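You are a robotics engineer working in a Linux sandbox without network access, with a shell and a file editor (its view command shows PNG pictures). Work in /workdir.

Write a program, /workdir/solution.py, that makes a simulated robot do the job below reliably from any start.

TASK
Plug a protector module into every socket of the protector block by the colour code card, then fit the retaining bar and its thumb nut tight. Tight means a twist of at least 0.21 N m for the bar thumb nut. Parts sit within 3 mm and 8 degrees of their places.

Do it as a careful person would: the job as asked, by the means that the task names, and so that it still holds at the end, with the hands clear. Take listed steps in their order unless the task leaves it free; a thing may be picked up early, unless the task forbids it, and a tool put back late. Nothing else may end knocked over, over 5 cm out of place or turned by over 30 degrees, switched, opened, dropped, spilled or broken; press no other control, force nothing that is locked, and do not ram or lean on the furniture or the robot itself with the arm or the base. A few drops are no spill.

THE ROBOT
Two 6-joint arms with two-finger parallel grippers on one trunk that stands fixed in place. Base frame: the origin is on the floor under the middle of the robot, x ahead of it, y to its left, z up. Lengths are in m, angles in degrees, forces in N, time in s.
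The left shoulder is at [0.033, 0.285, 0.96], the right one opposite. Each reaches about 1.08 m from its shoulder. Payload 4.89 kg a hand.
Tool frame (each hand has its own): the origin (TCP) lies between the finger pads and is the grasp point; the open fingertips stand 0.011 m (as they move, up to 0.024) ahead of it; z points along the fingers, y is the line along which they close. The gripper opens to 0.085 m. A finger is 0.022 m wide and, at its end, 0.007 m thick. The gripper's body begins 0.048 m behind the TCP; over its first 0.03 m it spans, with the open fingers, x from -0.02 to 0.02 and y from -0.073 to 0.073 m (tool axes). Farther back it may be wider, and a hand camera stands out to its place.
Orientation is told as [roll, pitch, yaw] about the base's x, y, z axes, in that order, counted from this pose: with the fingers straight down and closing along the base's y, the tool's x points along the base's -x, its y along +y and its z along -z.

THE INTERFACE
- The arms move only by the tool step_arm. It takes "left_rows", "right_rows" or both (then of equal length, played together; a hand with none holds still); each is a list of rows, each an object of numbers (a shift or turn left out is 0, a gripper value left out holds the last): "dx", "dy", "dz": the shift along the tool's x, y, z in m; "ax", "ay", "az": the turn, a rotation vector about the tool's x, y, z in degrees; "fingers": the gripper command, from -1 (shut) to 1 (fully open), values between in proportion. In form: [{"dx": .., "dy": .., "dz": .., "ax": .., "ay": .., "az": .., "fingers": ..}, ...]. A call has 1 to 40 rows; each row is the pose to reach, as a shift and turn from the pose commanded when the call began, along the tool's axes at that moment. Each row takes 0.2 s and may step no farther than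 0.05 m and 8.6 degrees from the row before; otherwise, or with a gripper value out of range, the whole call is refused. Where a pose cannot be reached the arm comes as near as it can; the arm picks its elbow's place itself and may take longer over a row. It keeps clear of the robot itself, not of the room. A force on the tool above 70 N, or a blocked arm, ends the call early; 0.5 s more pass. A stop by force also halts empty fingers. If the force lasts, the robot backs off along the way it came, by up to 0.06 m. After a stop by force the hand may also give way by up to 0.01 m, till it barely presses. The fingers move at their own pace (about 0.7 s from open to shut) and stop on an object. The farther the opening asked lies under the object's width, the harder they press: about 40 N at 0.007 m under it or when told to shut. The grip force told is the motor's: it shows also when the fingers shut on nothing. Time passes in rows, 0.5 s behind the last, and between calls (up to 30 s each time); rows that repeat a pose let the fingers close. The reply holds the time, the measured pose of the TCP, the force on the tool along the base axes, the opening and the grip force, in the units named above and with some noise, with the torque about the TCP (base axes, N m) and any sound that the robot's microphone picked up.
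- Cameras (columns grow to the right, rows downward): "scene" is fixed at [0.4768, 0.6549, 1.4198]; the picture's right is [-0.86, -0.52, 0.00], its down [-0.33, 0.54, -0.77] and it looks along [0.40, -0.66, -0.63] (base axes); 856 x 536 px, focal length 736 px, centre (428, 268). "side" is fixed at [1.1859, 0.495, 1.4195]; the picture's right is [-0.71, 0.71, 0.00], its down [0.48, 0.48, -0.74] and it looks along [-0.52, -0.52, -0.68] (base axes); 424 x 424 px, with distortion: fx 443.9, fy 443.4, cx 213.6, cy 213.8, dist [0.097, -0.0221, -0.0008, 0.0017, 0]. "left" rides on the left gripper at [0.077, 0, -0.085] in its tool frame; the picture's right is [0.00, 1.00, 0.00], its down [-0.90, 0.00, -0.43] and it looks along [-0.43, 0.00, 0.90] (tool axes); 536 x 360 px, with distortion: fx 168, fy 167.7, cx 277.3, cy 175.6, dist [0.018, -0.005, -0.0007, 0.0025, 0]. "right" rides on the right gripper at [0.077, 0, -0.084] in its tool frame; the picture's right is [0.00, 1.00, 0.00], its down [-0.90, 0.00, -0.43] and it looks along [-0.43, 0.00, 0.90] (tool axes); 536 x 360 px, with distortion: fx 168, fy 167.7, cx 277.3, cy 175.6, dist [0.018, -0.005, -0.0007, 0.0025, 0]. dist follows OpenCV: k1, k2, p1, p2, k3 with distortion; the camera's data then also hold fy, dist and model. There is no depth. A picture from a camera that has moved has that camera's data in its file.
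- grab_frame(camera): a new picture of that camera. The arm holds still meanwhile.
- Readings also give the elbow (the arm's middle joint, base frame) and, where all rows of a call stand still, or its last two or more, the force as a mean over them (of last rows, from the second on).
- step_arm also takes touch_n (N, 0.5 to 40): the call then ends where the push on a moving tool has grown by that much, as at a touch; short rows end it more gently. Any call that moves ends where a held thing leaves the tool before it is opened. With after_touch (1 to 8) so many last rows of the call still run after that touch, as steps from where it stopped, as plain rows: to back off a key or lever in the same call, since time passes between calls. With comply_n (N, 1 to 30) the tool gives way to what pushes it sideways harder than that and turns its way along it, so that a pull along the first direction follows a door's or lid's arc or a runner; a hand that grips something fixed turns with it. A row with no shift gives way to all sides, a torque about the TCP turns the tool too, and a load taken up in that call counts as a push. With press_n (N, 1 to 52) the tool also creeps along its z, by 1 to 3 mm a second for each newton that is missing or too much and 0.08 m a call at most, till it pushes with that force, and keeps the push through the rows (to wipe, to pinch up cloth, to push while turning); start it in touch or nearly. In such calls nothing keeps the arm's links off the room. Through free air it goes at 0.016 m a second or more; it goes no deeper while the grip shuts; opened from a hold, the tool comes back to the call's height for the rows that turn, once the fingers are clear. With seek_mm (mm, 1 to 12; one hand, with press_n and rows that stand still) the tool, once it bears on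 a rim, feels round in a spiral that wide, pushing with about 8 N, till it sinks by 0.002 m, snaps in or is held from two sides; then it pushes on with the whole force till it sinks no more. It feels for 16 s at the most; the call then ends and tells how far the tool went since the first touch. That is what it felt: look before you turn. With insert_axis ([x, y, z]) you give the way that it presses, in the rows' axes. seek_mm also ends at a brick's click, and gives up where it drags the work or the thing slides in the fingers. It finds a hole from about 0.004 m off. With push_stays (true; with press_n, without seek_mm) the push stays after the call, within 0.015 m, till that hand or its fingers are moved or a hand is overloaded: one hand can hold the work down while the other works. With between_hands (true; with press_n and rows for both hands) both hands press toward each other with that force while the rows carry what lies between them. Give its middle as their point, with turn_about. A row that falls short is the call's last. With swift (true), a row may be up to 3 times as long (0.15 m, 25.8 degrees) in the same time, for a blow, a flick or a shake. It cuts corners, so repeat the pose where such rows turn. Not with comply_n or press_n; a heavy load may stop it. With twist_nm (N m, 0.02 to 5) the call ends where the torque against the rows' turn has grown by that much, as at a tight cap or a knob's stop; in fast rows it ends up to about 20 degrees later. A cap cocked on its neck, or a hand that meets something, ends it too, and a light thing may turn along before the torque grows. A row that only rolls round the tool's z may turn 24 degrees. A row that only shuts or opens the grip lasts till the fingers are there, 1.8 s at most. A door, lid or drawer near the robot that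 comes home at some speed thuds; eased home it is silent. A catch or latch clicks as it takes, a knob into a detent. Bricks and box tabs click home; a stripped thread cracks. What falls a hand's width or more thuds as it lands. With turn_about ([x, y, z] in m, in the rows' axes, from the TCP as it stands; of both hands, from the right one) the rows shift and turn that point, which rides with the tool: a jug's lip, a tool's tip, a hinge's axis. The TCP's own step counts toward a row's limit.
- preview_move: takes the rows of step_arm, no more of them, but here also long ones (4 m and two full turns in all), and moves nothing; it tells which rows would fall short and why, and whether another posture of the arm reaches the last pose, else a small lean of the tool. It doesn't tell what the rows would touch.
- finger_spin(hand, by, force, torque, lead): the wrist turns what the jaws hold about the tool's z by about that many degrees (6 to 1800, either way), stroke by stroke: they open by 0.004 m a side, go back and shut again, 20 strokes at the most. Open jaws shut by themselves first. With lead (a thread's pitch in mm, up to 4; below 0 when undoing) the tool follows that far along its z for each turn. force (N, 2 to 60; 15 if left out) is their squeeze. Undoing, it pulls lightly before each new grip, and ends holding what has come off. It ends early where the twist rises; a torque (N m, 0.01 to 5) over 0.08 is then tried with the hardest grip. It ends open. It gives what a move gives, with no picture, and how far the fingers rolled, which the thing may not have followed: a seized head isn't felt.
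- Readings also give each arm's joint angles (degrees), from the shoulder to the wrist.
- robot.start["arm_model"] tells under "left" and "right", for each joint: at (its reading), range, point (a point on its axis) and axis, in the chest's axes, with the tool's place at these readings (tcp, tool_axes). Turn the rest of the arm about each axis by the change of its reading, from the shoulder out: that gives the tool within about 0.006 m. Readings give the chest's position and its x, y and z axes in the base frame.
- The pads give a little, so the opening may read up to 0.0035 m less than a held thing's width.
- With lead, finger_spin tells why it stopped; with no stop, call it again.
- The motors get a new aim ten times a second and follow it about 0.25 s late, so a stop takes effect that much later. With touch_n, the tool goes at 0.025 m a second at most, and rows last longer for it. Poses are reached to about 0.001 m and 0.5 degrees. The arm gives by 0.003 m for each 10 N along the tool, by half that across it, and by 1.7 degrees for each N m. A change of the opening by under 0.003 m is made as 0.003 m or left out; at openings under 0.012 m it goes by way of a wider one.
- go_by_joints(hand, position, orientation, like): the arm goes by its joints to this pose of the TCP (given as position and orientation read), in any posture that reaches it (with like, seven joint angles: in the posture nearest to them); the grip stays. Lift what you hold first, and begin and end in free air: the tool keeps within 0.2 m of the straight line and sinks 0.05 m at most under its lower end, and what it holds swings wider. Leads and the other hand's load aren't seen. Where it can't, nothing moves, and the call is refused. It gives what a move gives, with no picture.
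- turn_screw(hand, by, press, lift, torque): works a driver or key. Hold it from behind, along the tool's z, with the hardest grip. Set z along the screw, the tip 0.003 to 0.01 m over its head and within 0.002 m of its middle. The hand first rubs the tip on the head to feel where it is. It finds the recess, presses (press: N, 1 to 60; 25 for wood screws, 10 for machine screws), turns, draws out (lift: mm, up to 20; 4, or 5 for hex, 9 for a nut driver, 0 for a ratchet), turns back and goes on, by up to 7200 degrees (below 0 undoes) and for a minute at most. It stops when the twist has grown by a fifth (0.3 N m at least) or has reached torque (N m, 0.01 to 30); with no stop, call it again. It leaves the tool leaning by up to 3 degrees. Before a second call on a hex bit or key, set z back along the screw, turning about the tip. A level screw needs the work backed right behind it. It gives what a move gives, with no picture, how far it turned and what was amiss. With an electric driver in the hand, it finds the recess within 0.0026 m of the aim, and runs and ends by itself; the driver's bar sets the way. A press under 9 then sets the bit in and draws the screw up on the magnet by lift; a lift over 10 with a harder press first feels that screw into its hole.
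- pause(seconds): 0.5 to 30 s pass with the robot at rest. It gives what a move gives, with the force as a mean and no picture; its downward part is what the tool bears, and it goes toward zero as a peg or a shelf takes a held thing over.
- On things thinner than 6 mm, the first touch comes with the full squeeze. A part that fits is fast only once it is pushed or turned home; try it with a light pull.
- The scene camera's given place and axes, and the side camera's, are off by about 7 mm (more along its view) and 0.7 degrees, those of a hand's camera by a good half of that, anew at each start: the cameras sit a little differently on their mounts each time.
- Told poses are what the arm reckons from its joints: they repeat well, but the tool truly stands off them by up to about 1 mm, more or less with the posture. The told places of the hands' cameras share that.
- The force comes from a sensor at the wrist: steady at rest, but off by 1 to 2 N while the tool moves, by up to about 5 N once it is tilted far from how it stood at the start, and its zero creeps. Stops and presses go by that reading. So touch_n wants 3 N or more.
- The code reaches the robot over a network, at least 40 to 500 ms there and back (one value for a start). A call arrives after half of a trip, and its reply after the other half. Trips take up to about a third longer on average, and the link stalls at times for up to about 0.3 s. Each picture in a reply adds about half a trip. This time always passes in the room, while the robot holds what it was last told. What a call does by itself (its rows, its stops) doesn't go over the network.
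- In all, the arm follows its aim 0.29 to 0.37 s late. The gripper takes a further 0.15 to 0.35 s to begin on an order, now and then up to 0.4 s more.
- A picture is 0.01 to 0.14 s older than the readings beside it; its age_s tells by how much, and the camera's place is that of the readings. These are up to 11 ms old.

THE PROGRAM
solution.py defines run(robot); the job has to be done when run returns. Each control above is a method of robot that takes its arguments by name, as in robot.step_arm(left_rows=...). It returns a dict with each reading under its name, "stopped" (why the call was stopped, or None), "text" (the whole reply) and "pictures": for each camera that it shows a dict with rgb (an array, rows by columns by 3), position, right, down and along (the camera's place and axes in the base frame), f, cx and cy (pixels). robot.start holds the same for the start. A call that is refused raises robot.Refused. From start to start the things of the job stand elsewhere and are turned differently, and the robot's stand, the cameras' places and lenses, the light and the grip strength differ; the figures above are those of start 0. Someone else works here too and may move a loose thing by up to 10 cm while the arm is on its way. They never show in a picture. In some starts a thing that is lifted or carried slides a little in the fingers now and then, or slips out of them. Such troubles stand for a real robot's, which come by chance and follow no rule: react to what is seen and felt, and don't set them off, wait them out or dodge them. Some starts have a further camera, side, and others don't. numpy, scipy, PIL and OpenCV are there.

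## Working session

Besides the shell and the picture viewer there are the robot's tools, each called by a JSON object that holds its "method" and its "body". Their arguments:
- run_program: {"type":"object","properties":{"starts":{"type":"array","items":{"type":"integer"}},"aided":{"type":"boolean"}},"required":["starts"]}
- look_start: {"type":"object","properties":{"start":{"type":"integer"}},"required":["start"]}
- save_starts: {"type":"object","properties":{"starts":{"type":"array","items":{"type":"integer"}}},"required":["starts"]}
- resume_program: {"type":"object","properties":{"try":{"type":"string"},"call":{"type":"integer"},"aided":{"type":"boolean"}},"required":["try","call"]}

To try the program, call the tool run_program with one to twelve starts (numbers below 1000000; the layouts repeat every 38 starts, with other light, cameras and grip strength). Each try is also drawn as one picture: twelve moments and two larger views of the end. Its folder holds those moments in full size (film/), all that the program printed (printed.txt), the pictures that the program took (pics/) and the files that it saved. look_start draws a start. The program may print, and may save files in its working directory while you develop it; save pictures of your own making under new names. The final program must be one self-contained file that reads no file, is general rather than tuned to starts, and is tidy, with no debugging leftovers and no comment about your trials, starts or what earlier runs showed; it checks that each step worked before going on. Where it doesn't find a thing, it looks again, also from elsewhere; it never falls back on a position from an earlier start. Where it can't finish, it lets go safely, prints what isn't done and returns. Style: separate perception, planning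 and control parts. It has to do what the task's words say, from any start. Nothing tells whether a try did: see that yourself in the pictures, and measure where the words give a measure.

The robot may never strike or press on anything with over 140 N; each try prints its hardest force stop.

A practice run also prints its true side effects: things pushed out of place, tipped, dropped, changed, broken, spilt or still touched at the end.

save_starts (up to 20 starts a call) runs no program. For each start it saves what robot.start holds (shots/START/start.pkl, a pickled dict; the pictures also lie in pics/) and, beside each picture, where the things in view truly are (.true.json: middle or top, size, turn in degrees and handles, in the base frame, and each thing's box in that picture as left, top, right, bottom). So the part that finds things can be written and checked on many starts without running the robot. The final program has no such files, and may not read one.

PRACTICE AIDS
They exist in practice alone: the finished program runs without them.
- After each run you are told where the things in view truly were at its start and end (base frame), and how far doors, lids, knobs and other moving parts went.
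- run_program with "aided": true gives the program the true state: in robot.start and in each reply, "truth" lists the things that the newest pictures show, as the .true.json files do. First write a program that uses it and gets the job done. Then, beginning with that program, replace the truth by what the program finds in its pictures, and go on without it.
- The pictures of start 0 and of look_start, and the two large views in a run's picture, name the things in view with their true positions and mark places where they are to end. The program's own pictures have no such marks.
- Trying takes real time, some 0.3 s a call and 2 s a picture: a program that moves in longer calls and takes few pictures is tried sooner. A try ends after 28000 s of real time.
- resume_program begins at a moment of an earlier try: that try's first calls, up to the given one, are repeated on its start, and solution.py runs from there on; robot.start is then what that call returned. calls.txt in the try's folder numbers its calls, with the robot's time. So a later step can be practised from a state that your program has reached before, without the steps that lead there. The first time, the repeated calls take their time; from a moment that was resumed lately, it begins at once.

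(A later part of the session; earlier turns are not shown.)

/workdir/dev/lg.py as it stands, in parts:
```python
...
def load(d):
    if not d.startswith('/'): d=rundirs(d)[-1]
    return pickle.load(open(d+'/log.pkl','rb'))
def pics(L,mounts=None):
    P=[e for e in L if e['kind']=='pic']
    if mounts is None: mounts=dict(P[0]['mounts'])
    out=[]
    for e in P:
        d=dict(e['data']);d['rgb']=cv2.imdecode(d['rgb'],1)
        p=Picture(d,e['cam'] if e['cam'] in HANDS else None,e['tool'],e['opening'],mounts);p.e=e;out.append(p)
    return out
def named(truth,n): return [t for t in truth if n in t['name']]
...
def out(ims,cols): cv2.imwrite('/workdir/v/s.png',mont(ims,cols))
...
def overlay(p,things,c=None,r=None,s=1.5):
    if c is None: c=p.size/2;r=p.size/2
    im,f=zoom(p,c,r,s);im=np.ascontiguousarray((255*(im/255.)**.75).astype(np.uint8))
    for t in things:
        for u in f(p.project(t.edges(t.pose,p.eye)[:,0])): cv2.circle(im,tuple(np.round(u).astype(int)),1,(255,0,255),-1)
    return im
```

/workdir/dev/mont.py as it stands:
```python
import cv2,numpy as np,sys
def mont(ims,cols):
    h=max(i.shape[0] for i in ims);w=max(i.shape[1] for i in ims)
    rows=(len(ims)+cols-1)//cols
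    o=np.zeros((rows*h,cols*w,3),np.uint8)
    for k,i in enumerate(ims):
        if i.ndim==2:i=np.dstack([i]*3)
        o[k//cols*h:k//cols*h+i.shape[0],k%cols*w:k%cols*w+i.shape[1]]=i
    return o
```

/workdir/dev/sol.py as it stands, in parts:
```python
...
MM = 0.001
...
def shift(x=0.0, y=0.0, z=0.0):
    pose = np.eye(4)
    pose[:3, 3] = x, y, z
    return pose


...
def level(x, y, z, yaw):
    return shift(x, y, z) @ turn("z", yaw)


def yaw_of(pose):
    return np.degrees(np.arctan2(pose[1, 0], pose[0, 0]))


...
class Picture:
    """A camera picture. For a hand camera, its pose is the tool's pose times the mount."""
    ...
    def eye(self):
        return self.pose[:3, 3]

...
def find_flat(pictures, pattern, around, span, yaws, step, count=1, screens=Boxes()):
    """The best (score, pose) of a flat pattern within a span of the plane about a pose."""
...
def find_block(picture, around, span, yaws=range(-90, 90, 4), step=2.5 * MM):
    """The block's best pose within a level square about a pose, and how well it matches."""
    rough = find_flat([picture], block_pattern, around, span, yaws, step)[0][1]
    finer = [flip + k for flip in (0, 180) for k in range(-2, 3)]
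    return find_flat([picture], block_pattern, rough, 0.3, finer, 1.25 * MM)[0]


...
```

```bash
cd /workdir; cat src/44_grasps.py src/60_control.py
```

```text
# ---- Ways to hold the things, and places to put them ----

@dataclass(eq=False)
class Grasp:
    style: str
    tool: np.ndarray  # the tool's pose in the thing's frame
    up: np.ndarray  # the thing's axis from which the fingers come
    width: float
    cost: float
    exact: bool  # whether the thing sits squarely on the pads
    squeeze: float = 12 * MM  # how far under the width the fingers are sent
    lands: bool = False  # whether the fingertips are set down on the thing before they shut


def pinches(style, point, closings, up, width, room, tilts, offsets=(0,), rolls=(0,), cost=0,
            exact=True, **options):
    """Grasps about a point of a thing, with that much room for the tips beyond it (in mm).

    A tilt turns the hand about the closing line, camera upward, and a roll leans it along that
    line. An offset moves the hand across the closing line.
    """
    grasps = []
    for closing, tilt, offset, roll in itertools.product(closings, tilts, offsets, rolls):
        tool = (shift(*np.multiply(point, MM)) @ frame(closing, -up) @ shift(offset * MM)
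                @ turn("x", roll) @ turn("y", tilt))
        along, across, ahead = np.abs(up @ tool[:3, :3])
        depth = (room - 11 * along - (width / 2 + 10) * across) / ahead
        grasps.append(Grasp(style, tool @ shift(z=depth * MM - fingertip(width * MM)), up,
                            width * MM, cost + tilt ** 2 / 40 + roll ** 2 / 10 + offset ** 2 / 10,
                            exact and not roll, **options))
    return grasps


LEANS = (0, -10, 10, -20, 20)
LIGHTLY = dict(exact=False, squeeze=4.5 * MM)
GRASPS = {
    Module: (
        pinches("handle", (0, 0, 30), [Y], UP, 7, 10, range(-30, 51, 10), lands=True)
        + pinches("edges", (0, 0, 6), [X, -X], Y, 20, 6, LEANS, (0, -5, 5))
        + pinches("edges", (0, 0, 10), [X, -X], Y, 20, 6.5, LEANS, (0, -7, 7, -13, 13),
                  (0, -14, 14), exact=False)
        + pinches("faces", (0, 0, 6), [Y, -Y], X, 16, 8, LEANS, (0, -5, 5), (0, -14, 14))
        + pinches("tab", (0, 0, 34), [X, -X], Y, 18, 3, LEANS, cost=15, exact=False)
        + pinches("tab", (0, 0, 34), [Y, -Y], X, 7, 8, LEANS, cost=15, exact=False)
        + pinches("shoulder", (0, 6, 10), [UP, -UP], Y, 20, 2.5, LEANS, (0, -5, 5, -10, 10),
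                  cost=20, lands=True, **LIGHTLY)
        + pinches("ends", (0, 0, 14.5), [UP, -UP], Y, 47, 6, LEANS + (30,), (0, -5, 5, -10, 10),
                  cost=20, **LIGHTLY)
        + pinches("ends", (0, 0, 14.5), [UP, -UP], X, 47, 8, LEANS + (30,), (0, -7, 7),
                  cost=20, **LIGHTLY)),
    Bar: (
        pinches("end", (111, 0, 3), [Y], UP, 28, 8, range(-24, 49, 12))
        + pinches("end", (111, 0, 3), [Y], UP, 28, 2, (0, 8), cost=20)
        + pinches("end", (111, 0, 3), [Y, -Y], UP, 28, 11, (0, -15, 15), rolls=(-18, -10, 10, 18))),
    Nut: pinches("head", (0, 0, 19.5), [Y], UP, 27.5, 10, range(-30, 41, 10)),
}
SPINNING_GRASP, = pinches("head", (0, 0, 19.5), [Y], UP, 27.5, 6, [0])


@dataclass(eq=False)
class Seat:
    support: type
    offset: np.ndarray  # the pose of what sits there, in the support's frame
    depth: float = 0.0  # how far a thing is guided on its way in; zero for open ground
    snaps: bool = False  # whether it takes a firm push

    def pose(self, world):
        return world.one(self.support).pose @ self.offset


SOCKET_SEATS = [Seat(Block, socket, 9 * MM, snaps=True) for socket in SOCKETS]
BAR_SEAT = Seat(Block, shift(z=21 * MM), 17 * MM)
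NUT_SEAT = Seat(Block, shift(z=33 * MM), 3 * MM)

# Where a thing can be put down to be taken again, by the other hand or with another grasp.
RELAYS = {
    Module: ([Seat(Holder, pocket, 6 * MM) for pocket in POCKETS]
             + [Seat(Holder, shift(x * MM, y * MM) @ turn("z", yaw) @ lie) for x in (-42, 0, 42)
                for y in (-21, 21) for yaw in (-90, 90) for lie in (ON_FACE, ON_EDGE)]),
    Bar: [Seat(Holder, shift(y=y * MM)) for y in (-40, 0, 40)],
    Nut: [Seat(Holder, shift(x * MM, y * MM)) for x in (-42, 0, 42) for y in (-21, 21)],
}


@dataclass(frozen=True)
class Step:
    """A hand takes hold of a thing or, if a seat is given, puts it there."""
    thing: Thing
    hand: str
    grasp: Grasp
    seat: Seat = None


@dataclass
class Hold:
    """A thing in a hand. The tool's pose in the thing's frame is as last measured."""
    step: Step
    tool: np.ndarray
    width: float


@dataclass(order=True)
class Access:
    """How a step is done: with which of the thing's like poses, and how far the fingers open."""
    cost: float
    pose: np.ndarray = field(compare=False, default=None)
    opening: float = 0.0
    giver: np.ndarray = field(compare=False, default=None)  # the other tool, in a hand-over


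class Router:
    """Finds the steps that bring a thing to a seat: straight, from hand to hand or by a relay."""

    HAND_OVER, RELAY, FAILURE = 30, 45, 25  # costs, on the scale of the grasps' and the strain

    def __init__(self, planner):
        self.planner, self.world = planner, planner.world
        self.failures = Counter()

    def blame(self, step):
        self.failures[step.thing, step.hand, step.grasp.style, step.seat] += 1

    def route(self, goals):
        """The cheapest steps that fill one of the goals, a dict from seats to fitting things."""
        queue, order, done = [], itertools.count(), set()

        def offer(cost, steps, checked=False):
            heapq.heappush(queue, (cost, next(order), steps, checked))

        if self.world.hold:
            offer(0, [self.world.hold.step], checked=True)
        else:
            for thing in dict.fromkeys(itertools.chain(*goals.values())):
                for hand, grasp in itertools.product(HANDS, GRASPS[type(thing)]):
                    offer(grasp.cost, [Step(thing, hand, grasp)])
        while queue:
            cost, _, steps, checked = heapq.heappop(queue)
            last = steps[-1]
            state = (last.thing.name, last.seat or (last.hand, last.grasp))
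            if state in done or np.isinf(cost):
                continue
            if not checked:
                offer(cost + self.effort(*steps[:-3:-1]), steps, checked=True)
            elif last.seat in goals:
                return steps[1:] if self.world.hold else steps
            else:
                done.add(state)
                for extra, step in self.sequels(last, goals):
                    offer(cost + extra, steps + [step])
        return None

    def sequels(self, last, goals):
        """The steps that may follow one, each with the least that it costs."""
        thing, grasp = last.thing, last.grasp
        if last.seat:
            for hand, other in itertools.product(HANDS, GRASPS[type(thing)]):
                yield other.cost, Step(thing, hand, other)
            return
        for seat in [seat for seat in goals if thing in goals[seat]] + RELAYS[type(thing)]:
            if self.world.one(seat.support) and (grasp.exact or not seat.depth):
                yield self.RELAY * (seat not in goals), Step(thing, last.hand, grasp, seat)
        if grasp.exact and grasp.style in ("edges", "faces"):
            for other in GRASPS[Module]:
                if other.style == "handle":
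                    yield self.HAND_OVER + other.cost, Step(thing, OTHER[last.hand], other)

    def effort(self, step, before=None):
        """What a step costs after another, over its least; infinite if it cannot be done."""
        if step.seat:
            access = self.access(step, step.seat.pose(self.world))
        elif before is None:
            access = self.access(step, step.thing.pose)
        elif before.seat:
            access = self.access(step, before.seat.pose(self.world))
        else:
            access = self.meeting(before, before.grasp.tool, step)
        return (access.cost
                + self.FAILURE * self.failures[step.thing, step.hand, step.grasp.style, step.seat])

    def access(self, step, pose, joints=None):
        """The best way for the fingers to come to, or leave, the step's thing at a pose."""
        thing, grasp, arm = step.thing, step.grasp, self.planner.arms[step.hand]
        poses, best = pose @ thing.symmetries, Access(np.inf)
        poses = poses[poses[:, 2, :3] @ grasp.up > 0.8]
        if not len(poses):
            return best
        tools = poses @ grasp.tool
        laden = finger_solid(grasp.width) + thing.solid.at(inv(grasp.tool))
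        rise = distance(tools[0], self.planner.hover(tools[0], laden))
        costs = arm.strain([tools, raised(tools, rise)]).max(0) + 5 * norm(pose[:3, 3] - arm.base)
        if joints is not None:
            costs += 0.03 * np.nan_to_num(np.abs(arm.joints(tools) - joints).max(-1))
        if np.isinf(costs).all():
            return best
        if step.seat:
            around = self.world.shapes([thing, self.world.one(step.seat.support)])
            if thing.solid.at(pose).gap(around) < (-MM if step.seat.depth else 2.5 * MM):
                return best
        neighbours, obstacles = self.world.shapes([thing]), self.world.obstacles(0, [thing])
        for k in np.argsort(costs):
            for play in (5 * MM, 3 * MM, 1.5 * MM):
                opening = grasp.width + 2 * play
                if (costs[k] + self.risk(play) < best.cost
                        and hand_solid(opening).at(tools[k]).gap(obstacles, 2 * MM) > 0.4 * MM):
                    room = finger_solid(opening).at(raised(tools[k], 3 * MM)).gap(neighbours, play)
                    best = min(best, Access(costs[k] + self.risk(room), poses[k], opening))
        return best

    @staticmethod
    def risk(room):
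        return 80 * max(0, 1 - room / (4.5 * MM)) ** 2

    def meeting(self, giver, held, taker):
        """Where two hands meet, low over the work, when one holds a thing with that tool pose."""
        middle = np.mean([thing.place for thing in self.world.all((Block, Holder))], 0)
        choices = np.array(list(itertools.product((0, 0.04, 0.08), (0, -20, 20), (0, 20, 40))))
        side = turn("z", 180 * (giver.hand == "left")) @ DOWN
        spots = np.array([level(middle[0] - back, middle[1], self.world.bench + 0.12, yaw)
                          @ turn("y", -pitch) @ side for back, yaw, pitch in choices])
        opening, best = taker.grasp.width + 14 * MM, Access(np.inf)
        for flip in taker.thing.symmetries:
            taken = flip @ taker.grasp.tool
            solids = hand_solid(giver.grasp.width).at(held), hand_solid(opening).at(taken)
            if Boxes.gap(*solids, 3 * MM) < 2.5 * MM:
                continue
            poses = spots @ inv(frame(held[:3, 2] - taken[:3, 2], held[:3, 2] + taken[:3, 2]))
            costs = (self.planner.arms[giver.hand].strain(poses @ held)
                     + self.planner.arms[taker.hand].strain(poses @ taken)
                     + np.abs(choices) @ (50, 0.1, 0.1))
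            for k in np.argsort(costs):
                if costs[k] < best.cost and union(solids).at(poses[k]).gap(
                        self.world.obstacles(LOW_CLUTTER), 0.012) > 0.01:
                    best = Access(costs[k], poses[k] @ flip, opening, poses[k] @ held)
        return best


# ======================================================================================
# Control
# ======================================================================================

class Rig:
    """The robot's calls in terms of poses. Every move counts from the measured pose."""

    ROW_TIME, MOST_ROWS = 0.2, 40

    def __init__(self, robot):
        self.robot, self.reading = robot, robot.start
        self.sounds = ""
        self.mounts = {}
        for hand in HANDS:
            data = robot.start.get("pictures", {}).get(hand) or self.frame(hand)
            self.mounts[hand] = inv(self.pose(hand)) @ Picture(data).told

    def call(self, control, **arguments):
        try:
            self.reading = getattr(self.robot, control)(**arguments)
        except self.robot.Refused as refusal:
            raise Trouble(f"the robot refused a move ({refusal})") from refusal
        self.sounds += f" {self.reading.get('heard', '')}"
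        return self.reading["stopped"]

    def pose(self, hand):
        roll, pitch, yaw = self.reading[f"{hand}_orientation"]
        return (level(*self.reading[f"{hand}_position"], yaw)
                @ turn("y", pitch) @ turn("x", roll) @ DOWN)

    def joints(self, hand):
        return np.delete(self.reading[f"{hand}_joint angles"], 2)

    def opening(self, hand):
        return float(np.clip(self.reading[f"{hand}_grip_width"], 0, FULLY_OPEN))

    def frame(self, camera):
        return self.robot.grab_frame(camera=camera)["pictures"][camera]

    def picture(self, camera):
        if camera not in HANDS:
            return Picture(self.frame(camera))
        return Picture(self.frame(camera), camera, self.pose(camera), self.opening(camera),
                       self.mounts)

    def play(self, hand, poses, opening=None, **options):
        """Sends one row for each pose; tells why the arm stopped early, if it did."""
        origin = self.pose(hand)
        for first in range(0, len(poses), self.MOST_ROWS):
            batch, rows = poses[first:first + self.MOST_ROWS], []
            for pose in batch:
                step = motion_of(inv(origin) @ pose)
                values = map(float, np.r_[step[:3], np.degrees(step[3:])])
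                rows.append(dict(zip(("dx", "dy", "dz", "ax", "ay", "az"), values)))
                if opening is not None:
                    rows[-1]["fingers"] = float(np.clip(2 * opening / FULLY_OPEN - 1, -1, 1))
            stopped = self.call("step_arm", **{f"{hand}_rows": rows}, **options)
            if stopped:
                return stopped
            origin = batch[-1]
        return None

    def follow(self, hand, path, speed=0.2, opening=None, **options):
        """Moves through the poses of a path, starting and ending softly."""
        path = [self.pose(hand), *path]
        marks = np.cumsum([0] + [max(distance(a, b) / (speed * self.ROW_TIME), angle(a, b) / 8.2,
                                     1e-6) for a, b in zip(path, path[1:])])
        steps = np.r_[0.5, np.ones(max(0, int(np.ceil(marks[-1] - 1.25)))), 0.55, 0.2, 0]
        poses = []
        for mark in np.cumsum(steps) / steps.sum() * marks[-1]:
            k = min(np.searchsorted(marks, mark), len(path) - 1)
            poses.append(between(path[k - 1], path[k],
                                 (mark - marks[k - 1]) / (marks[k] - marks[k - 1])))
        return self.play(hand, poses, opening, **options)

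    def feel(self, hand, goal, force=4, speed=0.024, then=()):
        """Moves straight to a pose; tells whether it touched something on the way."""
        start = self.pose(hand)
        count = int(max(distance(start, goal) / (speed * self.ROW_TIME), angle(start, goal) / 4)) + 1
        poses = [between(start, goal, (k + 1) / count) for k in range(count)]
        return bool(self.play(hand, [*poses, *then], touch_n=force))

    def aimed(self, hand, tool, point):
        """A pose that meets a point as the given one does, but with the hand turned as it is.

        The arm ignores very small turns, so the last stretch to a goal is a pure shift.
        """
        pose = self.pose(hand)
        return shift(*point - apply(pose @ inv(tool), point)) @ pose

    def grip(self, hand, opening):
        self.play(hand, [self.pose(hand)], opening)
        return self.opening(hand)
```

```bash
cd /workdir; cat src/62_mover.py src/64_hands.py
```

```text
class Mover:
    """Takes the hands through free air, with what they hold."""

    def __init__(self, rig, planner):
        self.rig, self.planner, self.world = rig, planner, planner.world

    def hold(self, hand):
        hold = self.world.hold
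        return hold if hold and hold.step.hand == hand else None

    def load(self, hand):
        hold = self.hold(hand)
        return hold.step.thing.solid.at(inv(hold.tool)) if hold else Boxes()

    def solid(self, hand, opening=None):
        return hand_solid(round(opening or self.rig.opening(hand), 3)) + self.load(hand)

    def travel(self, hand, goal, opening=None, alone=True):
        """Goes to a pose by a clear way. Unless they are to meet, the other hand makes room."""
        other = OTHER[hand]
        if alone:
            self.park(other)
        path = self.planner.path(hand, self.rig.pose(hand), goal, self.solid(hand, opening),
                                 self.solid(other).at(self.rig.pose(other)))
        self.glide(hand, path, opening=opening)

    def glide(self, hand, path, speed=0.22, opening=None):
        stopped = self.rig.follow(hand, path, speed, opening)
        self.check_hold()
        if stopped or distance(self.rig.pose(hand), path[-1]) > 8 * MM:
            raise Trouble(f"the {hand} hand did not get through ({stopped or 'it fell short'})")

    def park(self, hand):
        if distance(self.rig.pose(hand), self.planner.rest(hand)) > 0.02:
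            self.travel(hand, self.planner.rest(hand), alone=False)

    def check_hold(self):
        """Keeps track of the held thing, and notices if the fingers have shut on nothing."""
        hold = self.world.hold
        if hold:
            thing, hand = hold.step.thing, hold.step.hand
            thing.pose = self.rig.pose(hand) @ inv(hold.tool)
            if self.rig.opening(hand) < hold.width - 3 * MM:
                self.world.hold = None
                self.world.lose(thing)
                raise Trouble(f"the {thing.name} slipped out of the {hand} hand")


class Lookout:
    """Moves the hand cameras about to find things and to keep the world up to date."""

    def __init__(self, mover):
        self.mover, self.rig, self.planner, self.world = mover, mover.rig, mover.planner, mover.world

    def picture(self, hand):
        picture = self.rig.picture(hand)
        picture.load = self.mover.load(hand).grown(2 * MM).at(picture.tool)
        return picture

    def view(self, point, hands=HANDS, opening=FULLY_OPEN, **how):
        """A picture of a point by the best placed hand; a hand that holds something stays on it."""
        if self.world.hold:
            hands, opening = [self.world.hold.step.hand], None
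        views = []
        for hand in hands:
            cost, pose = self.planner.view(hand, self.rig.joints(hand),
                                           self.mover.solid(hand, opening), point, **how)
            if pose is not None:
                views.append((cost + 50 * distance(pose, self.rig.pose(hand)), hand, pose))
        if not views:
            return None
        _, hand, pose = min(views)
        self.mover.travel(hand, pose, opening)
        return self.picture(hand)

    def sight_block(self, hand, guesses):
        """Looks at guessed poses of the block, then all over the bench, till it is in mid view."""
        height = self.world.bench + BLOCK_HEIGHT
        for guess in [*guesses, *(shift(x, y, height) for x in (0.8, 0.6) for y in (0.2, -0.1))]:
            for _ in range(3):
                picture = self.view(guess[:3, 3], [hand], yaw=0)
                if picture is None:
                    break
                score, pose = find_block(picture, shift(*guess[:3, 3]), 0.6)
                if score < 0.4:
                    break
                if distance(pose, guess) < 0.04:
                    return pose, picture
                guess = pose
        raise Trouble("the protector block was not found")

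    def study_block(self, hand, guesses):
        """Measures the block and the hand's camera mount from several sides."""
        told, outward = self.rig.mounts[hand], self.planner.arms[hand].mirror
        for _ in range(4):
            pose, first = self.sight_block(hand, guesses)
            views = [self.view(pose[:3, 3], [hand], opening, side=outward * side, yaw=outward[1] * yaw)
                     for opening, side, yaw in ((0.04, (0, -0.2, 1), 95), (0.025, (-0.7, 0, 1), 0),
                                                (FULLY_OPEN, (0, 0.4, 1), -95))]
            pictures = [first] + [picture for picture in views if picture]
            self.rig.mounts[hand] = told
            mount_from_fingers(pictures)
            pose, sound = calibrate(pictures, told, pose)
            if len(sound) >= 3 and pictures[-1] in sound:
                return pose, sound
            guesses = [pose]
        raise Trouble("the protector block could not be measured")

    def search(self):
        """Looks in widening rings about each missing thing; gives up on those it cannot find."""
        world, absent = self.world, []
        while world.missing:
            thing, pictures = world.missing[0], []
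            middle = np.r_[thing.place[:2], world.bench + 0.02]
            for radius, count in ((0.08, 4), (0.19, 6), (0.32, 8)):
                for bearing in np.arange(count) * 360 / count:
                    if thing not in world.missing:
                        break
                    point = middle + radius * turn("z", bearing)[:3, 1]
                    picture = self.view(point, reach=0.21)
                    pictures += [picture] if picture else []
                    if picture and len(pictures) >= 4:
                        focus = middle if len(pictures) == 4 else point
                        pictures.sort(key=lambda picture: norm(picture.eye - focus))
                        world.recognise(pictures[:4], focus)
            if thing in world.missing:
                world.forget(thing)
                absent.append(thing)
        return absent

    def confirm(self, thing, picture):
        """Measures a thing afresh from close by, and notices if it has gone from its place."""
        world = self.world
        for part, reach, degrees in ((thing.support, 5 * MM, 3), (thing, 4 * MM, 6)):
            if part is not None:
                found = world.best_fit(part, [picture], [part.pose], reach, degrees * (not isinstance(part, Nut)))
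                note("confirm", part, found)
                if found.score < part.sure - 0.1:
                    world.lose(part)
                    raise Trouble(f"the {part.name} is not where it was")
                world.move(part, found.pose)

    def confirm_hold(self, picture):
        """Measures how the held thing sits between the pads, where it may have slid."""
        hold, bare = self.world.hold, copy.copy(picture)
        bare.load, thing = Boxes(), hold.step.thing
        pads = picture.tool @ shift(z=fingertip(hold.width) - 8 * MM) @ turn("x", 90)
        thing.pose = picture.tool @ inv(hold.tool)
        found = self.world.fit(thing, [bare], slack(5 * MM, 8, pads), margin=0.7 * MM)
        note("held", thing, found)


class Hands:
    """Picks things up, hands them over, puts them in their seats and turns the nut."""

    PUSH = 28  # newtons, to snap a module home
    TIGHT = 0.3  # newton metres, to be safely over what the nut needs

    def __init__(self, lookout, router):
        self.lookout, self.router, self.mover = lookout, router, lookout.mover
        self.rig, self.planner, self.world = lookout.rig, lookout.planner, lookout.world

    def perform(self, step):
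        if step.seat:
            self.place(step)
        elif self.world.hold:
            self.hand_over(step)
        else:
            self.pick(step)

    def arrive(self, step):
        """Brings a hand over the step's goal, as that is seen from there."""
        hand, hold = step.hand, self.world.hold
        target = self.world.one(step.seat.support) if step.seat else step.thing
        for looked in (False, True):
            pose = step.seat.pose(self.world) if step.seat else target.pose
            access = self.router.access(step, pose, self.rig.joints(hand))
            if access.pose is None:
                raise Trouble(f"the {hand} hand has no room at the {target.name}")
            tool, opening = access.pose @ (hold or step.grasp).tool, None if hold else access.opening
            solid = self.mover.solid(hand, opening)
            if not looked:
                self.mover.travel(hand, self.planner.peek(hand, tool, solid), opening)
                picture = self.lookout.picture(hand)
                self.lookout.confirm(target, picture)
                if hold:
                    self.lookout.confirm_hold(picture)
        hover, now = self.planner.hover(tool, solid), self.rig.pose(hand)
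        if distance(now, hover) > 3 * MM or angle(now, hover) > 3:
            self.mover.travel(hand, hover)
        if not hold and abs(self.rig.opening(hand) - opening) > 2.5 * MM:
            self.rig.grip(hand, opening)
        return access

    def close_in(self, step, pose):
        """Feels its way from the hover to a grasp on a thing at that pose."""
        hand, grasp, rig = step.hand, step.grasp, self.rig
        tool, up = pose @ grasp.tool, pose[:3, :3] @ grasp.up
        tips = apply(tool, (0, 0, fingertip(grasp.width)))
        if not rig.feel(hand, raised(tool, 6 * MM, up)):
            if grasp.lands and rig.opening(hand) > grasp.width + 8 * MM:
                rig.grip(hand, grasp.width + 5.5 * MM)
            rig.feel(hand, raised(rig.aimed(hand, tool, tips), -4 * MM * grasp.lands, up), 3.5, 0.012)
        short = (rig.pose(hand) - tool)[:3, 3] @ up
        note("closed in", step.thing, round(short / MM, 1))
        if short > (6 if self.world.hold else 3) * MM:
            raise Trouble(f"the {hand} fingers met something on their way to the {step.thing.name}")
        return raised(pose, short * grasp.lands, up)

    def take(self, step, pose):
        """Shuts the fingers on a thing at that pose; gives the hold if they have it."""
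        grasp = step.grasp
        tool = inv(pose) @ self.rig.pose(step.hand)
        width = self.rig.grip(step.hand, grasp.width - grasp.squeeze)
        note("took", step.thing, round((width - grasp.width) / MM, 1))
        if abs(width - grasp.width) > 3 * MM:
            return None
        return Hold(step, grasp.tool @ shift(*(inv(grasp.tool) @ tool)[:3, 3] * (1, 0, 1)), width)

    def pick(self, step):
        access = self.arrive(step)
        self.world.hold = self.take(step, self.close_in(step, access.pose))
        if not self.world.hold:
            self.rig.grip(step.hand, access.opening)
            self.world.lose(step.thing)
            raise Trouble(f"the {step.hand} hand missed the {step.thing.name}")
        self.world.forget(step.thing)
        self.withdraw(step.hand)

    def withdraw(self, hand, way=UP):
        self.mover.glide(hand, [raised(self.rig.pose(hand), 0.045, way)], speed=0.07)

    def hand_over(self, step):
        given, giver = self.world.hold, OTHER[step.hand]
        meeting = self.router.meeting(given.step, given.tool, step)
        if meeting.pose is None:
            raise Trouble("the hands have no room to meet")
        self.mover.travel(giver, meeting.giver)
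        self.lookout.confirm_hold(self.lookout.picture(giver))
        pose = self.rig.pose(giver) @ inv(meeting.giver) @ meeting.pose
        ready = pose @ raised(step.grasp.tool, 0.045, step.grasp.up)
        try:
            self.mover.travel(step.hand, ready, meeting.opening, alone=False)
            self.lookout.picture(step.hand)
            taken = self.take(step, self.close_in(step, pose))
            if not taken:
                raise Trouble(f"the {step.hand} hand missed the {step.thing.name}")
        except Trouble:
            self.rig.grip(step.hand, meeting.opening)
            self.withdraw(step.hand, pose[:3, :3] @ step.grasp.up)
            raise
        self.world.hold = taken
        self.rig.grip(giver, given.width + 12 * MM)
        self.withdraw(giver, (meeting.giver @ inv(given.tool))[:3, :3] @ given.step.grasp.up)

    def place(self, step):
        hand, seat, thing, rig = step.hand, step.seat, step.thing, self.rig
        access = self.arrive(step)
        tool = access.pose @ self.world.hold.tool
        rig.sounds = ""

        def home():
            self.mover.check_hold()
            note("sunk", thing, round((rig.pose(hand) - tool)[2, 3] / MM, 1), rig.sounds.strip())
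            return "snap" in rig.sounds or (rig.pose(hand) - tool)[2, 3] < 2.5 * MM

        if rig.feel(hand, raised(tool, seat.depth + 6 * MM)) and seat.depth:
            raise Trouble(f"the {thing.name} met something on its way down")
        goal = rig.aimed(hand, tool, access.pose[:3, 3])
        self.press(hand, goal, seat)
        if not home() and seat.depth:
            rig.play(hand, [rig.pose(hand)] * 3, press_n=12, seek_mm=4,
                     insert_axis=list(map(float, -rig.pose(hand)[2, :3])))
            self.press(hand, raised(rig.pose(hand), (goal - rig.pose(hand))[2, 3]), seat)
            if not home():
                raise Trouble(f"the {thing.name} did not go in")
        self.world.hold = None
        self.world.put(thing, access.pose, self.world.one(seat.support))
        rig.grip(hand, access.opening)
        self.withdraw(hand)

    def press(self, hand, goal, seat):
        """Pushes down to a goal, aiming past it by as much as the arm gives."""
        give = goal[:3, :3] @ ((0.5, 0.5, 1) * goal[2, :3])
        force, past = (self.PUSH, 11 * MM) if seat.snaps else (4, 5 * MM)
        beyond = raised(goal, -past, give)
        self.rig.feel(hand, beyond, force, 0.011, then=[beyond, beyond, goal, goal])

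    def tighten(self, step):
        """Runs the nut down its stud till the twist is reached."""
        access = self.arrive(step)
        self.close_in(step, access.pose)
        for _ in range(6):
            stopped = self.rig.call("finger_spin", hand=step.hand, by=900, lead=1.0,
                                    torque=self.TIGHT)
            note("spun", step.thing, stopped, self.rig.reading.get("fingers rolled"), self.rig.pose(step.hand)[2, 3])
            if stopped:
                break
        self.withdraw(step.hand)
        if "torque" not in (stopped or ""):
            raise Trouble("the thumb nut did not come tight")


# ======================================================================================
# The job
# ======================================================================================

class Job:
    def __init__(self, robot):
        self.start, self.world, self.rig = robot.start, World(), Rig(robot)
        planner = Planner(robot.start, self.world, self.rig.mounts)
        self.router, self.mover = Router(planner), Mover(self.rig, planner)
        self.lookout = Lookout(self.mover)
        self.hands = Hands(self.lookout, self.router)
        self.filled = {}  # the thing in each finished seat

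    def survey(self):
        """Finds everything, and works out which colour each socket is to get."""
        world, lookout = self.world, self.lookout
        first = [Picture(data) for data in self.start["pictures"].values()]
        guesses = [find_block(picture, shift(0.75, 0, world.bench + BLOCK_HEIGHT), 1.0, step=3 * MM)
                   for picture in first]
        guesses = [pose for _, pose in sorted(guesses, key=lambda guess: -guess[0])]
        block, pictures = lookout.study_block("left", guesses)
        services = [read_service(pictures, block @ shift(*np.array(label_places(socket)[1]) * MM),
                                 29.6, BLOCK_POSTS.at(block)) for socket in SOCKETS]
        note("labels", services)
        pose, more = lookout.study_block("right", [block])
        world.bench = pose[2, 3] = (block[2, 3] + pose[2, 3]) / 2
        world.bench -= BLOCK_HEIGHT
        world.put(Block(pose), pose)
        world.missing = [Card(pose)]
        world.recognise(pictures[::2], pose[:3, 3])
        lookout.search()
        face = world.one(Card).pose @ CARD_FACE
        code = {read_service(pictures + more, face @ shift((x + 51.5) * MM, y * MM), 65)[0]:
                colour_at(pictures + more, apply(face, np.array([[x, y, 0]]) * MM))
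                for x, y in SWATCHES}
        colours = [code[service] for service, _ in services]
        world.missing = [Holder(pose)]
        world.recognise(more, pose[:3, 3])
        lookout.search()
        near = world.one(Holder).pose
        world.lose(world.one(Holder))
        world.missing += [Bar(near), Nut(near)] + [Module(near, c) for c in colours]
        self.absent = lookout.search()
        world.put(Rest(near), world.one(Bar).pose)
        note("surveyed")
        return {seat: f"{colour} module" for seat, colour in zip(SOCKET_SEATS, colours)}

    def deliver(self, wanted):
        """Brings a thing of the wanted name to each seat."""
        troubles = 0
        while wanted.keys() - self.filled.keys():
            step = None
            try:
                self.mover.check_hold()
                self.absent += self.lookout.search()
                goals = {seat: [thing for thing in self.world.things + ([self.world.hold.step.thing] if self.world.hold else [])
                                if thing.name == name and thing not in self.filled.values()]
                         for seat, name in wanted.items() if seat not in self.filled}
                route = self.router.route(goals)
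                note("route", route)
                if route is None:
                    return False
                for step in route:
                    self.hands.perform(step)
                self.filled[step.seat] = step.thing
            except Trouble as trouble:
                print(f"Trying again: {trouble}.")
                troubles += 1
                if step:
                    self.router.blame(step)
                if troubles > 8:
                    return False
        return True

    def do(self):
        if self.deliver(self.survey()) and self.deliver({BAR_SEAT: Bar.name}) and self.deliver({NUT_SEAT: Nut.name}):
            nut = self.world.one(Nut)
            self.hands.tighten(min((Step(nut, hand, SPINNING_GRASP) for hand in HANDS), key=self.router.effort))
        for hand in HANDS:
            self.mover.park(hand)


def run(robot):
    Job(robot).do()
```

```bash
cd /workdir; for s in 0 3; do echo == $s; tail -15 runs/011_start$s/out.txt | cut -c1-200; done; for s in 2 6 19 21 30 12 36; do echo == $s; grep -n -E "Trying|Traceback|Error|stop|left the|None" runs/011_start$s/out.txt | cut -c1-170 | head -30; done
```

```text
== 0
    Job(robot).do()
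    ~~~~~~~~~~~~~^^
  File "solution.py", line 1941, in do
    if self.deliver(self.survey()) and self.deliver({BAR_SEAT: Bar.name}) and self.deliver({NUT_SEAT: Nut.name}):
                    ~~~~~~~~~~~^^
  File "solution.py", line 1886, in survey
    block, pictures = lookout.study_block("left", guesses)
                      ~~~~~~~~~~~~~~~~~~~^^^^^^^^^^^^^^^^^
  File "solution.py", line 1658, in study_block
    pose, first = self.sight_block(hand, guesses)
                  ~~~~~~~~~~~~~~~~^^^^^^^^^^^^^^^
  File "solution.py", line 1652, in sight_block
    raise Trouble("the protector block was not found")
<run_path>.Trouble: the protector block was not found
real 53 cpu 10
== 3
Traceback (most recent call last):
  File "solution.py", line 2001, in run
    try:_run0(robot)
        ~~~~~^^^^^^^
  File "solution.py", line 1949, in run
    Job(robot).do()
    ~~~~~~~~~~~~~^^
  File "solution.py", line 1941, in do
    if self.deliver(self.survey()) and self.deliver({BAR_SEAT: Bar.name}) and self.deliver({NUT_SEAT: Nut.name}):
                    ~~~~~~~~~~~^^
  File "solution.py", line 1901, in survey
    colours = [code[service] for service, _ in services]
               ~~~~^^^^^^^^^
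KeyError: 'ALARM'
real 71 cpu 11
== 2
125:Trying again: the hands have no room to meet.
127:Trying again: the hands have no room to meet.
129:Trying again: the hands have no room to meet.
131:Trying again: the hands have no room to meet.
133:Trying again: the hands have no room to meet.
135:Trying again: the hands have no room to meet.
137:Trying again: the hands have no room to meet.
139:Trying again: the hands have no room to meet.
141:Trying again: the hands have no room to meet.
== 6
54:   #101 do>deliver>perform>place>press>feel>play stopped in row 13 (left hand): the force on the tool passed its limit at 70 N (the readings are from after the stop); 
97:   #181 do>deliver>perform>place>play stopped in row 3 (right hand): it sank and bears again, or is held from two sides; the commanded pose is now the measured one {}
152:   #295 >perform>pick>withdraw>glide>follow>play stopped in row 3 (right hand): the held thing left the tool; the commanded pose is now the measured one {}
153:Trying again: the retaining bar slipped out of the right hand.
154: #307 t738 route None
== 19
117:   #221 do>deliver>perform>place>press>feel>play stopped in row 9 (right hand): the held thing left the tool; the commanded pose is now the measured one {}
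118:Trying again: the green module slipped out of the right hand.
130:   #252 do>deliver>perform>place>play stopped in row 3 (left hand): it sank and bears again, or is held from two sides; the commanded pose is now the measured one {}
136:   #263 >perform>pick>withdraw>glide>follow>play stopped in row 1 (right hand): the held thing left the tool; the commanded pose is now the measured one {}
137:Trying again: the retaining bar slipped out of the right hand.
138: #271 t586 route None
== 21
60:   #119 do>deliver>perform>place>play stopped in row 3 (left hand): it sank and bears again, or is held from two sides; the commanded pose is now the measured one {}
62:Trying again: the blue module did not go in.
67:   #126 do>deliver>perform>place>play stopped in row 3 (left hand): it sank and bears again, or is held from two sides; the commanded pose is now the measured one {}
103:   #192 do>deliver>perform>place>play stopped in row 3 (right hand): it sank and bears again, or is held from two sides; the commanded pose is now the measured one {}
150:   #292 >perform>pick>withdraw>glide>follow>play stopped in row 1 (right hand): the held thing left the tool; the commanded pose is now the measured one {}
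151:Trying again: the retaining bar slipped out of the right hand.
156:   #308 >perform>pick>withdraw>glide>follow>play stopped in row 4 (left hand): the held thing left the tool; the commanded pose is now the measured one {}
157:Trying again: the retaining bar slipped out of the left hand.
162:   #324 >perform>pick>withdraw>glide>follow>play stopped in row 3 (right hand): the held thing left the tool; the commanded pose is now the measured one {}
163:Trying again: the retaining bar slipped out of the right hand.
168:   #345 >perform>pick>withdraw>glide>follow>play stopped in row 3 (right hand): the held thing left the tool; the commanded pose is now the measured one {}
169:Trying again: the retaining bar slipped out of the right hand.
170: #358 t849 route None
== 30
96:Trying again: the hands have no room to meet.
98:Trying again: the hands have no room to meet.
100:Trying again: the hands have no room to meet.
102:Trying again: the hands have no room to meet.
104:Trying again: the hands have no room to meet.
174:Trying again: the right hand missed the retaining bar.
177:Trying again: the left hand has no room at the retaining bar.
182:Trying again: the right hand missed the retaining bar.
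183: #351 t795 route None
== 12
67:   #117 do>deliver>perform>place>play stopped in row 3 (right hand): it sank and bears again, or is held from two sides; the commanded pose is now the measured one {}
69:Trying again: the red module did not go in.
== 36
36:   #64 do>deliver>perform>place>play stopped in row 3 (right hand): it sank and bears again, or is held from two sides; the commanded pose is now the measured one {}
38:Trying again: the black module did not go in.
75:   #126 do>deliver>perform>place>feel>play stopped in row 6 (right hand): the held thing left the tool; the commanded pose is now the measured one {}
76:Trying again: the red module met something on its way down.
77:Trying again: the red module slipped out of the right hand.
93:   #161 rm>place>arrive>travel>glide>follow>play stopped in row 4 (left hand): the held thing left the tool; the commanded pose is now the measured one {}
94:Trying again: the black module slipped out of the left hand.
100:Trying again: the right hand missed the black module.
104:Trying again: the black module is not where it was.
108:Trying again: the black module is not where it was.
120:Trying again: the hands have no room to meet.
122:Trying again: the hands have no room to meet.
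```

```bash
cd /workdir/dev; python3 sl.py '011*' | cut -c1-200 | head -70; cat lg.py
```

```text
s/011_start0
s/011_start1
   MOVED #313 t672 bar thumb nut [0.839, -0.348, 0.752] -124.0 [0.758, -0.326, 0.752] -129.0 do>deliver>perform>pick>close_in>feel>play
s/011_start2
   slide #59 t157 left protector module w7 [ 1.9 -0.1 30.1] [0.2 0.4 2. ] tilt 0 2 do>deliver>perform>pick>take>grip>play
   slide #128 t330 left protector module w7 [ 3.7 -0.2 33. ] [ 1.8 -0.  -0.6] tilt 0 0 iver>perform>place>arrive>travel>glide>follow>play
s/011_start3
s/011_start5
   slide #58 t133 right protector module w7 [ 2.   0.  30.1] [-1.   0.2  1.5] tilt 0 1 do>deliver>perform>pick>take>grip>play
   slide #191 t455 left protector module w7 [ 3.7  1.2 32.3] [-0.6 -1.6  0.3] tilt 46 0 iver>perform>place>arrive>travel>glide>follow>play
s/011_start6
   slide #175 t426 right protector module w7 [ 2.8  0.1 29.6] [ 0.1 -0.8  1.9] tilt 0 2 do>deliver>perform>pick>take>grip>play
   slide #234 t571 right protector module w20 [-9.1  0.5 18.3] [ 1.6 -0.5 -0.6] tilt 90 45 deliver>perform>hand_over>travel>glide>follow>play
   MOVED #295 t712 retaining bar [1.012, -0.053, 0.753] -86.0 [1.031, -0.052, 0.753] -77.0 do>deliver>perform>pick>withdraw>glide>follow>play
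/011_start12
   slide #117 t269 right protector module w7 [ 6.9 -0.1 32.2] [-1.6  0.8  0.8] tilt 1 8 do>deliver>perform>place>play
   slide #124 t299 right protector module w7 [ 5.1 -0.4 32.8] [-2.1  0.8 -0.5] tilt 4 14 do>deliver>perform>place>play
   slide #125 t302 right protector module w7 [ 2.9  0.4 32.3] [-1.6  0.3 -0.7] tilt 14 18 do>deliver>perform>place>press>feel>play
   slide #158 t370 left protector module w7 [-0.2 -1.5 30.1] [ 0.7  2.3 -0.9] tilt 45 0 iver>perform>place>arrive>travel>glide>follow>play
   slide #242 t544 right retaining bar w28 [108.    0.6  40.1] [ 1.2 -1.1 -4.5] tilt 0 3 do>deliver>perform>place>press>feel>play
/011_start19
   slide #236 t512 right protector module w20 [ 7.8  0.3 18.8] [1.8 0.1 2.4] tilt 90 57 deliver>perform>hand_over>travel>glide>follow>play
   slide #247 t535 left protector module w7 [-3.   0.5 31.7] [ 1.3 -0.9  2.7] tilt 54 2 iver>perform>place>arrive>travel>glide>follow>play
/011_start21
   slide #114 t259 left protector module w7 [ 8.   0.6 32.9] [-1.4 -0.3  2. ] tilt 0 0 iver>perform>place>arrive>travel>glide>follow>play
   slide #121 t290 left protector module w7 [ 4.8  0.8 35.2] [ 1.6 -0.2 -2.6] tilt 6 3 iver>perform>place>arrive>travel>glide>follow>play
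   slide #150 t367 left protector module w7 [ 8.8  0.5 32.7] [-1.5 -0.6  1.7] tilt 1 1 iver>perform>place>arrive>travel>glide>follow>play
   slide #174 t424 left protector module w7 [ 0.1  1.  28.7] [ 2.1 -0.6  2.2] tilt 55 0 iver>perform>place>arrive>travel>glide>follow>play
   slide #205 t499 left protector module w7 [ 1.   0.5 31.3] [ 1.  -0.2  1.7] tilt 1 0 iver>perform>place>arrive>travel>glide>follow>play
   slide #279 t671 left protector module w7 [ 3.   1.5 30.6] [-0.6 -1.7  1.9] tilt 45 0 iver>perform>place>arrive>travel>glide>follow>play
   MOVED #308 t729 retaining bar [1.008, -0.033, 0.753] -90.0 [1.02, -0.032, 0.753] -96.0 do>deliver>perform>pick>withdraw>glide>follow>play
   MOVED #345 t815 retaining bar [1.025, -0.033, 0.753] -93.0 [1.043, -0.034, 0.743] -89.0 do>deliver>perform>pick>withdraw>glide>follow>play
   MOVED #346 t818 bar rest [1.011, -0.032, 0.745] -91.0 [0.991, -0.033, 0.745] -93.0 do>deliver>search>view>travel>glide>follow>play
/011_start27
/011_start30
   slide #34 t84 right protector module w7 [ 3.2 -0.8 31.3] [-2.2  2.  -0. ] tilt 0 0 iver>perform>place>arrive>travel>glide>follow>play
   slide #51 t126 left protector module w7 [ 5.3  0.6 33.3] [ 0.2 -0.7 -1.6] tilt 0 1 do>deliver>perform>place>press>feel>play
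   slide #94 t238 left protector module w7 [ 3.7 -0.2 32.1] [-3.4  0.9 -0.4] tilt 0 11 do>deliver>perform>place>play
   slide #177 t432 right protector module w20 [-9.8  0.8 17.7] [ 3.  -0.8  0.2] tilt 90 90 iver>perform>place>arrive>travel>glide>follow>play
   slide #202 t483 right protector module w7 [-9.2  0.9 33. ] [ 0.3 -2.3 -0.1] tilt 69 0 iver>perform>place>arrive>travel>glide>follow>play
   slide #216 t512 right protector module w20 [ 1.8 -4.  26.9] [-1.5  1.1  0.3] tilt 92 92 iver>perform>place>arrive>travel>glide>follow>play
   slide #228 t537 right protector module w20 [-7.6 -0.5 18.4] [-2.4  0.8  0.6] tilt 90 45 deliver>perform>hand_over>travel>glide>follow>play
   slide #264 t618 right protector module w20 [-7.   0.  18.6] [-2.3 -0.   1.1] tilt 90 46 deliver>perform>hand_over>travel>glide>follow>play
   slide #300 t693 right protector module w20 [-11.1   0.3  18.5] [0.8 1.  1.5] tilt 90 46 deliver>perform>hand_over>travel>glide>follow>play
   MOVED #324 t743 retaining bar [1.015, -0.095, 0.757] -85.0 [1.008, -0.097, 0.753] -79.0 do>deliver>perform>pick>grip>play
/011_start36
   slide #71 t188 right protector module w7 [ 2.6 -0.  31.9] [-5.2  0.2 -1.4] tilt 7 23 do>deliver>perform>place>play
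   MOVED #184 t552 grey lead plug [1.082, 0.35, 0.747] -90.0 [1.082, 0.4, 0.747] -90.0 do>deliver>search>view>travel>glide>follow>play
   slide #274 t1109 right protector module w20 [-7.1  0.6 18.5] [-0.1 -0.4  2.2] tilt 90 93 do>deliver>perform>pick>withdraw>glide>follow>play
import pickle,glob,sys,time
sys.path.insert(0,'/workdir/dev')
from sol import *
from mont import mont
np.set_printoptions(suppress=True,precision=2,linewidth=200)
def rundirs(pat): return sorted(glob.glob(f'/workdir/runs/{pat}'),key=lambda d:(d.split('/')[-1][:3],int(d.split('start')[-1].split('_')[0])))
def load(d):
    if not d.startswith('/'): d=rundirs(d)[-1]
    return pickle.load(open(d+'/log.pkl','rb'))
def pics(L,mounts=None):
    P=[e for e in L if e['kind']=='pic']
    if mounts is None: mounts=dict(P[0]['mounts'])
    out=[]
    for e in P:
        d=dict(e['data']);d['rgb']=cv2.imdecode(d['rgb'],1)
        p=Picture(d,e['cam'] if e['cam'] in HANDS else None,e['tool'],e['opening'],mounts);p.e=e;out.append(p)
    return out
def named(truth,n): return [t for t in truth if n in t['name']]
def zoom(p,c,r,s):
    M=np.array([[s,0,-(c[0]-r[0])*s],[0,s,-(c[1]-r[1])*s]],float)
    return cv2.warpAffine(np.clip(p.rgb[...,::-1],0,255).astype(np.uint8),M,(int(2*r[0]*s),int(2*r[1]*s)),flags=cv2.INTER_CUBIC),(lambda uv:(np.asarray(uv)-(np.array(c)-r))*s)
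def wire(im,f,p,B,col=(0,255,255)):
    for C in B.corners():
        for i in range(8):
            for b in(1,2,4):
                if not i&b:
                    uv=f(p.project(np.linspace(C[i],C[i|b],6)));cv2.polylines(im,[np.round(uv*16).astype(np.int32)],False,col,1,cv2.LINE_AA,4)
def out(ims,cols): cv2.imwrite('/workdir/v/s.png',mont(ims,cols))
def true_mount(Q,B):
    h=Q[0].hand;M=Q[0].mounts;told=M[h].copy()
    for slack in (9,3):
        marks=[socket_marks(p,B,slack*MM) for p in Q]
        V=[(p,*map(np.array,zip(*m))) for p,m in zip(Q,marks) if len(m)>=3]
        def f(v):
            M[h]=told@motion(v[:6]);return np.r_[np.concatenate([p.project(apply(B,a)+v[6:])-b for p,a,b in V]).ravel()/.3,v[6:]/.0005]
        r=least_squares(f,np.zeros(9),x_scale=.005,loss='soft_l1');e=f(r.x)
    return r.x*1000,np.median(abs(e))*.3,len(e)//2
def grid(im,step,every=10):
    H,W=im.shape[:2];im=np.ascontiguousarray(np.clip(im,0,255).astype(np.uint8))
    for x in range(-200,201,every):
        for y in range(-200,201,every):
            cv2.circle(im,(int(round((W-1)/2+x*MM/step)),int(round((H-1)/2-y*MM/step))),2 if x%50==0 and y%50==0 else 1,(0,0,255),-1)
    return im
def overlay(p,things,c=None,r=None,s=1.5):
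    if c is None: c=p.size/2;r=p.size/2
    im,f=zoom(p,c,r,s);im=np.ascontiguousarray((255*(im/255.)**.75).astype(np.uint8))
    for t in things:
        for u in f(p.project(t.edges(t.pose,p.eye)[:,0])): cv2.circle(im,tuple(np.round(u).astype(int)),1,(255,0,255),-1)
    return im
```

```bash
cd /workdir/dev; cat > t.py <<'E'
from lg import *
L=load('011_start0');P=pics(L)
st=L[0]['start']
T=named(st['truth'],'protector block');print([(t['centre'],t['yaw']) for t in T])
for k,d in st['pictures'].items():
    p=Picture(d);s,q=find_block(p,shift(.75,0,.764),1.0,step=3*MM);print(k,round(s,2),q[:3,3].round(3),round(yaw_of(q)))
B=level(*T[0]['centre'][:2],.764,T[0]['yaw'])
for p in P:
    s,q=find_block(p,shift(*B[:3,3]),.6);print(p.e['n'],p.eye.round(2),round(s,2),q[:3,3].round(3),round(yaw_of(q)), round(find_flat([p],block_pattern,B,.3,[-1,0,1,179,180,181],1.25*MM)[0][0],2))
out([overlay(p,[],s=1) for p in P[:6]],3)
E
python3 t.py; head -5 ../runs/011_start3/out.txt
```

```text
[([0.783, 0.155, 0.77], -90.0)]
scene 0.77 [0.77 0.16 0.76] -91
right 0.49 [0.79 0.15 0.76] -91
left 0.47 [0.79 0.15 0.76] -90
side 0.96 [0.79 0.15 0.76] -90
3 [0.8  0.15 0.97] 0.37 [0.78 0.16 0.76] -90 0.37
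5 [0.79 0.16 0.97] 0.38 [0.78 0.15 0.76] -90 0.38
7 [0.8  0.15 0.97] 0.38 [0.78 0.16 0.76] -90 0.38
9 [0.8  0.15 0.97] 0.37 [0.78 0.16 0.76] -90 0.37
11 [0.81 0.2  0.97] 0.38 [0.78 0.15 0.76] -90 0.38
13 [ 0.75 -0.06  0.96] 0.22 [ 1.   -0.11  0.76] 0 0.19
15 [0.61 0.2  0.97] 0.26 [0.79 0.15 0.76] -88 0.28
17 [ 0.61 -0.1   0.97] 0.24 [ 0.78 -0.07  0.76] 179 0.19
   #9 t23 labels VDVASVAVSDVD 0.22
Traceback (most recent call last):
  File "solution.py", line 2001, in run
    try:_run0(robot)
        ~~~~~^^^^^^^
```

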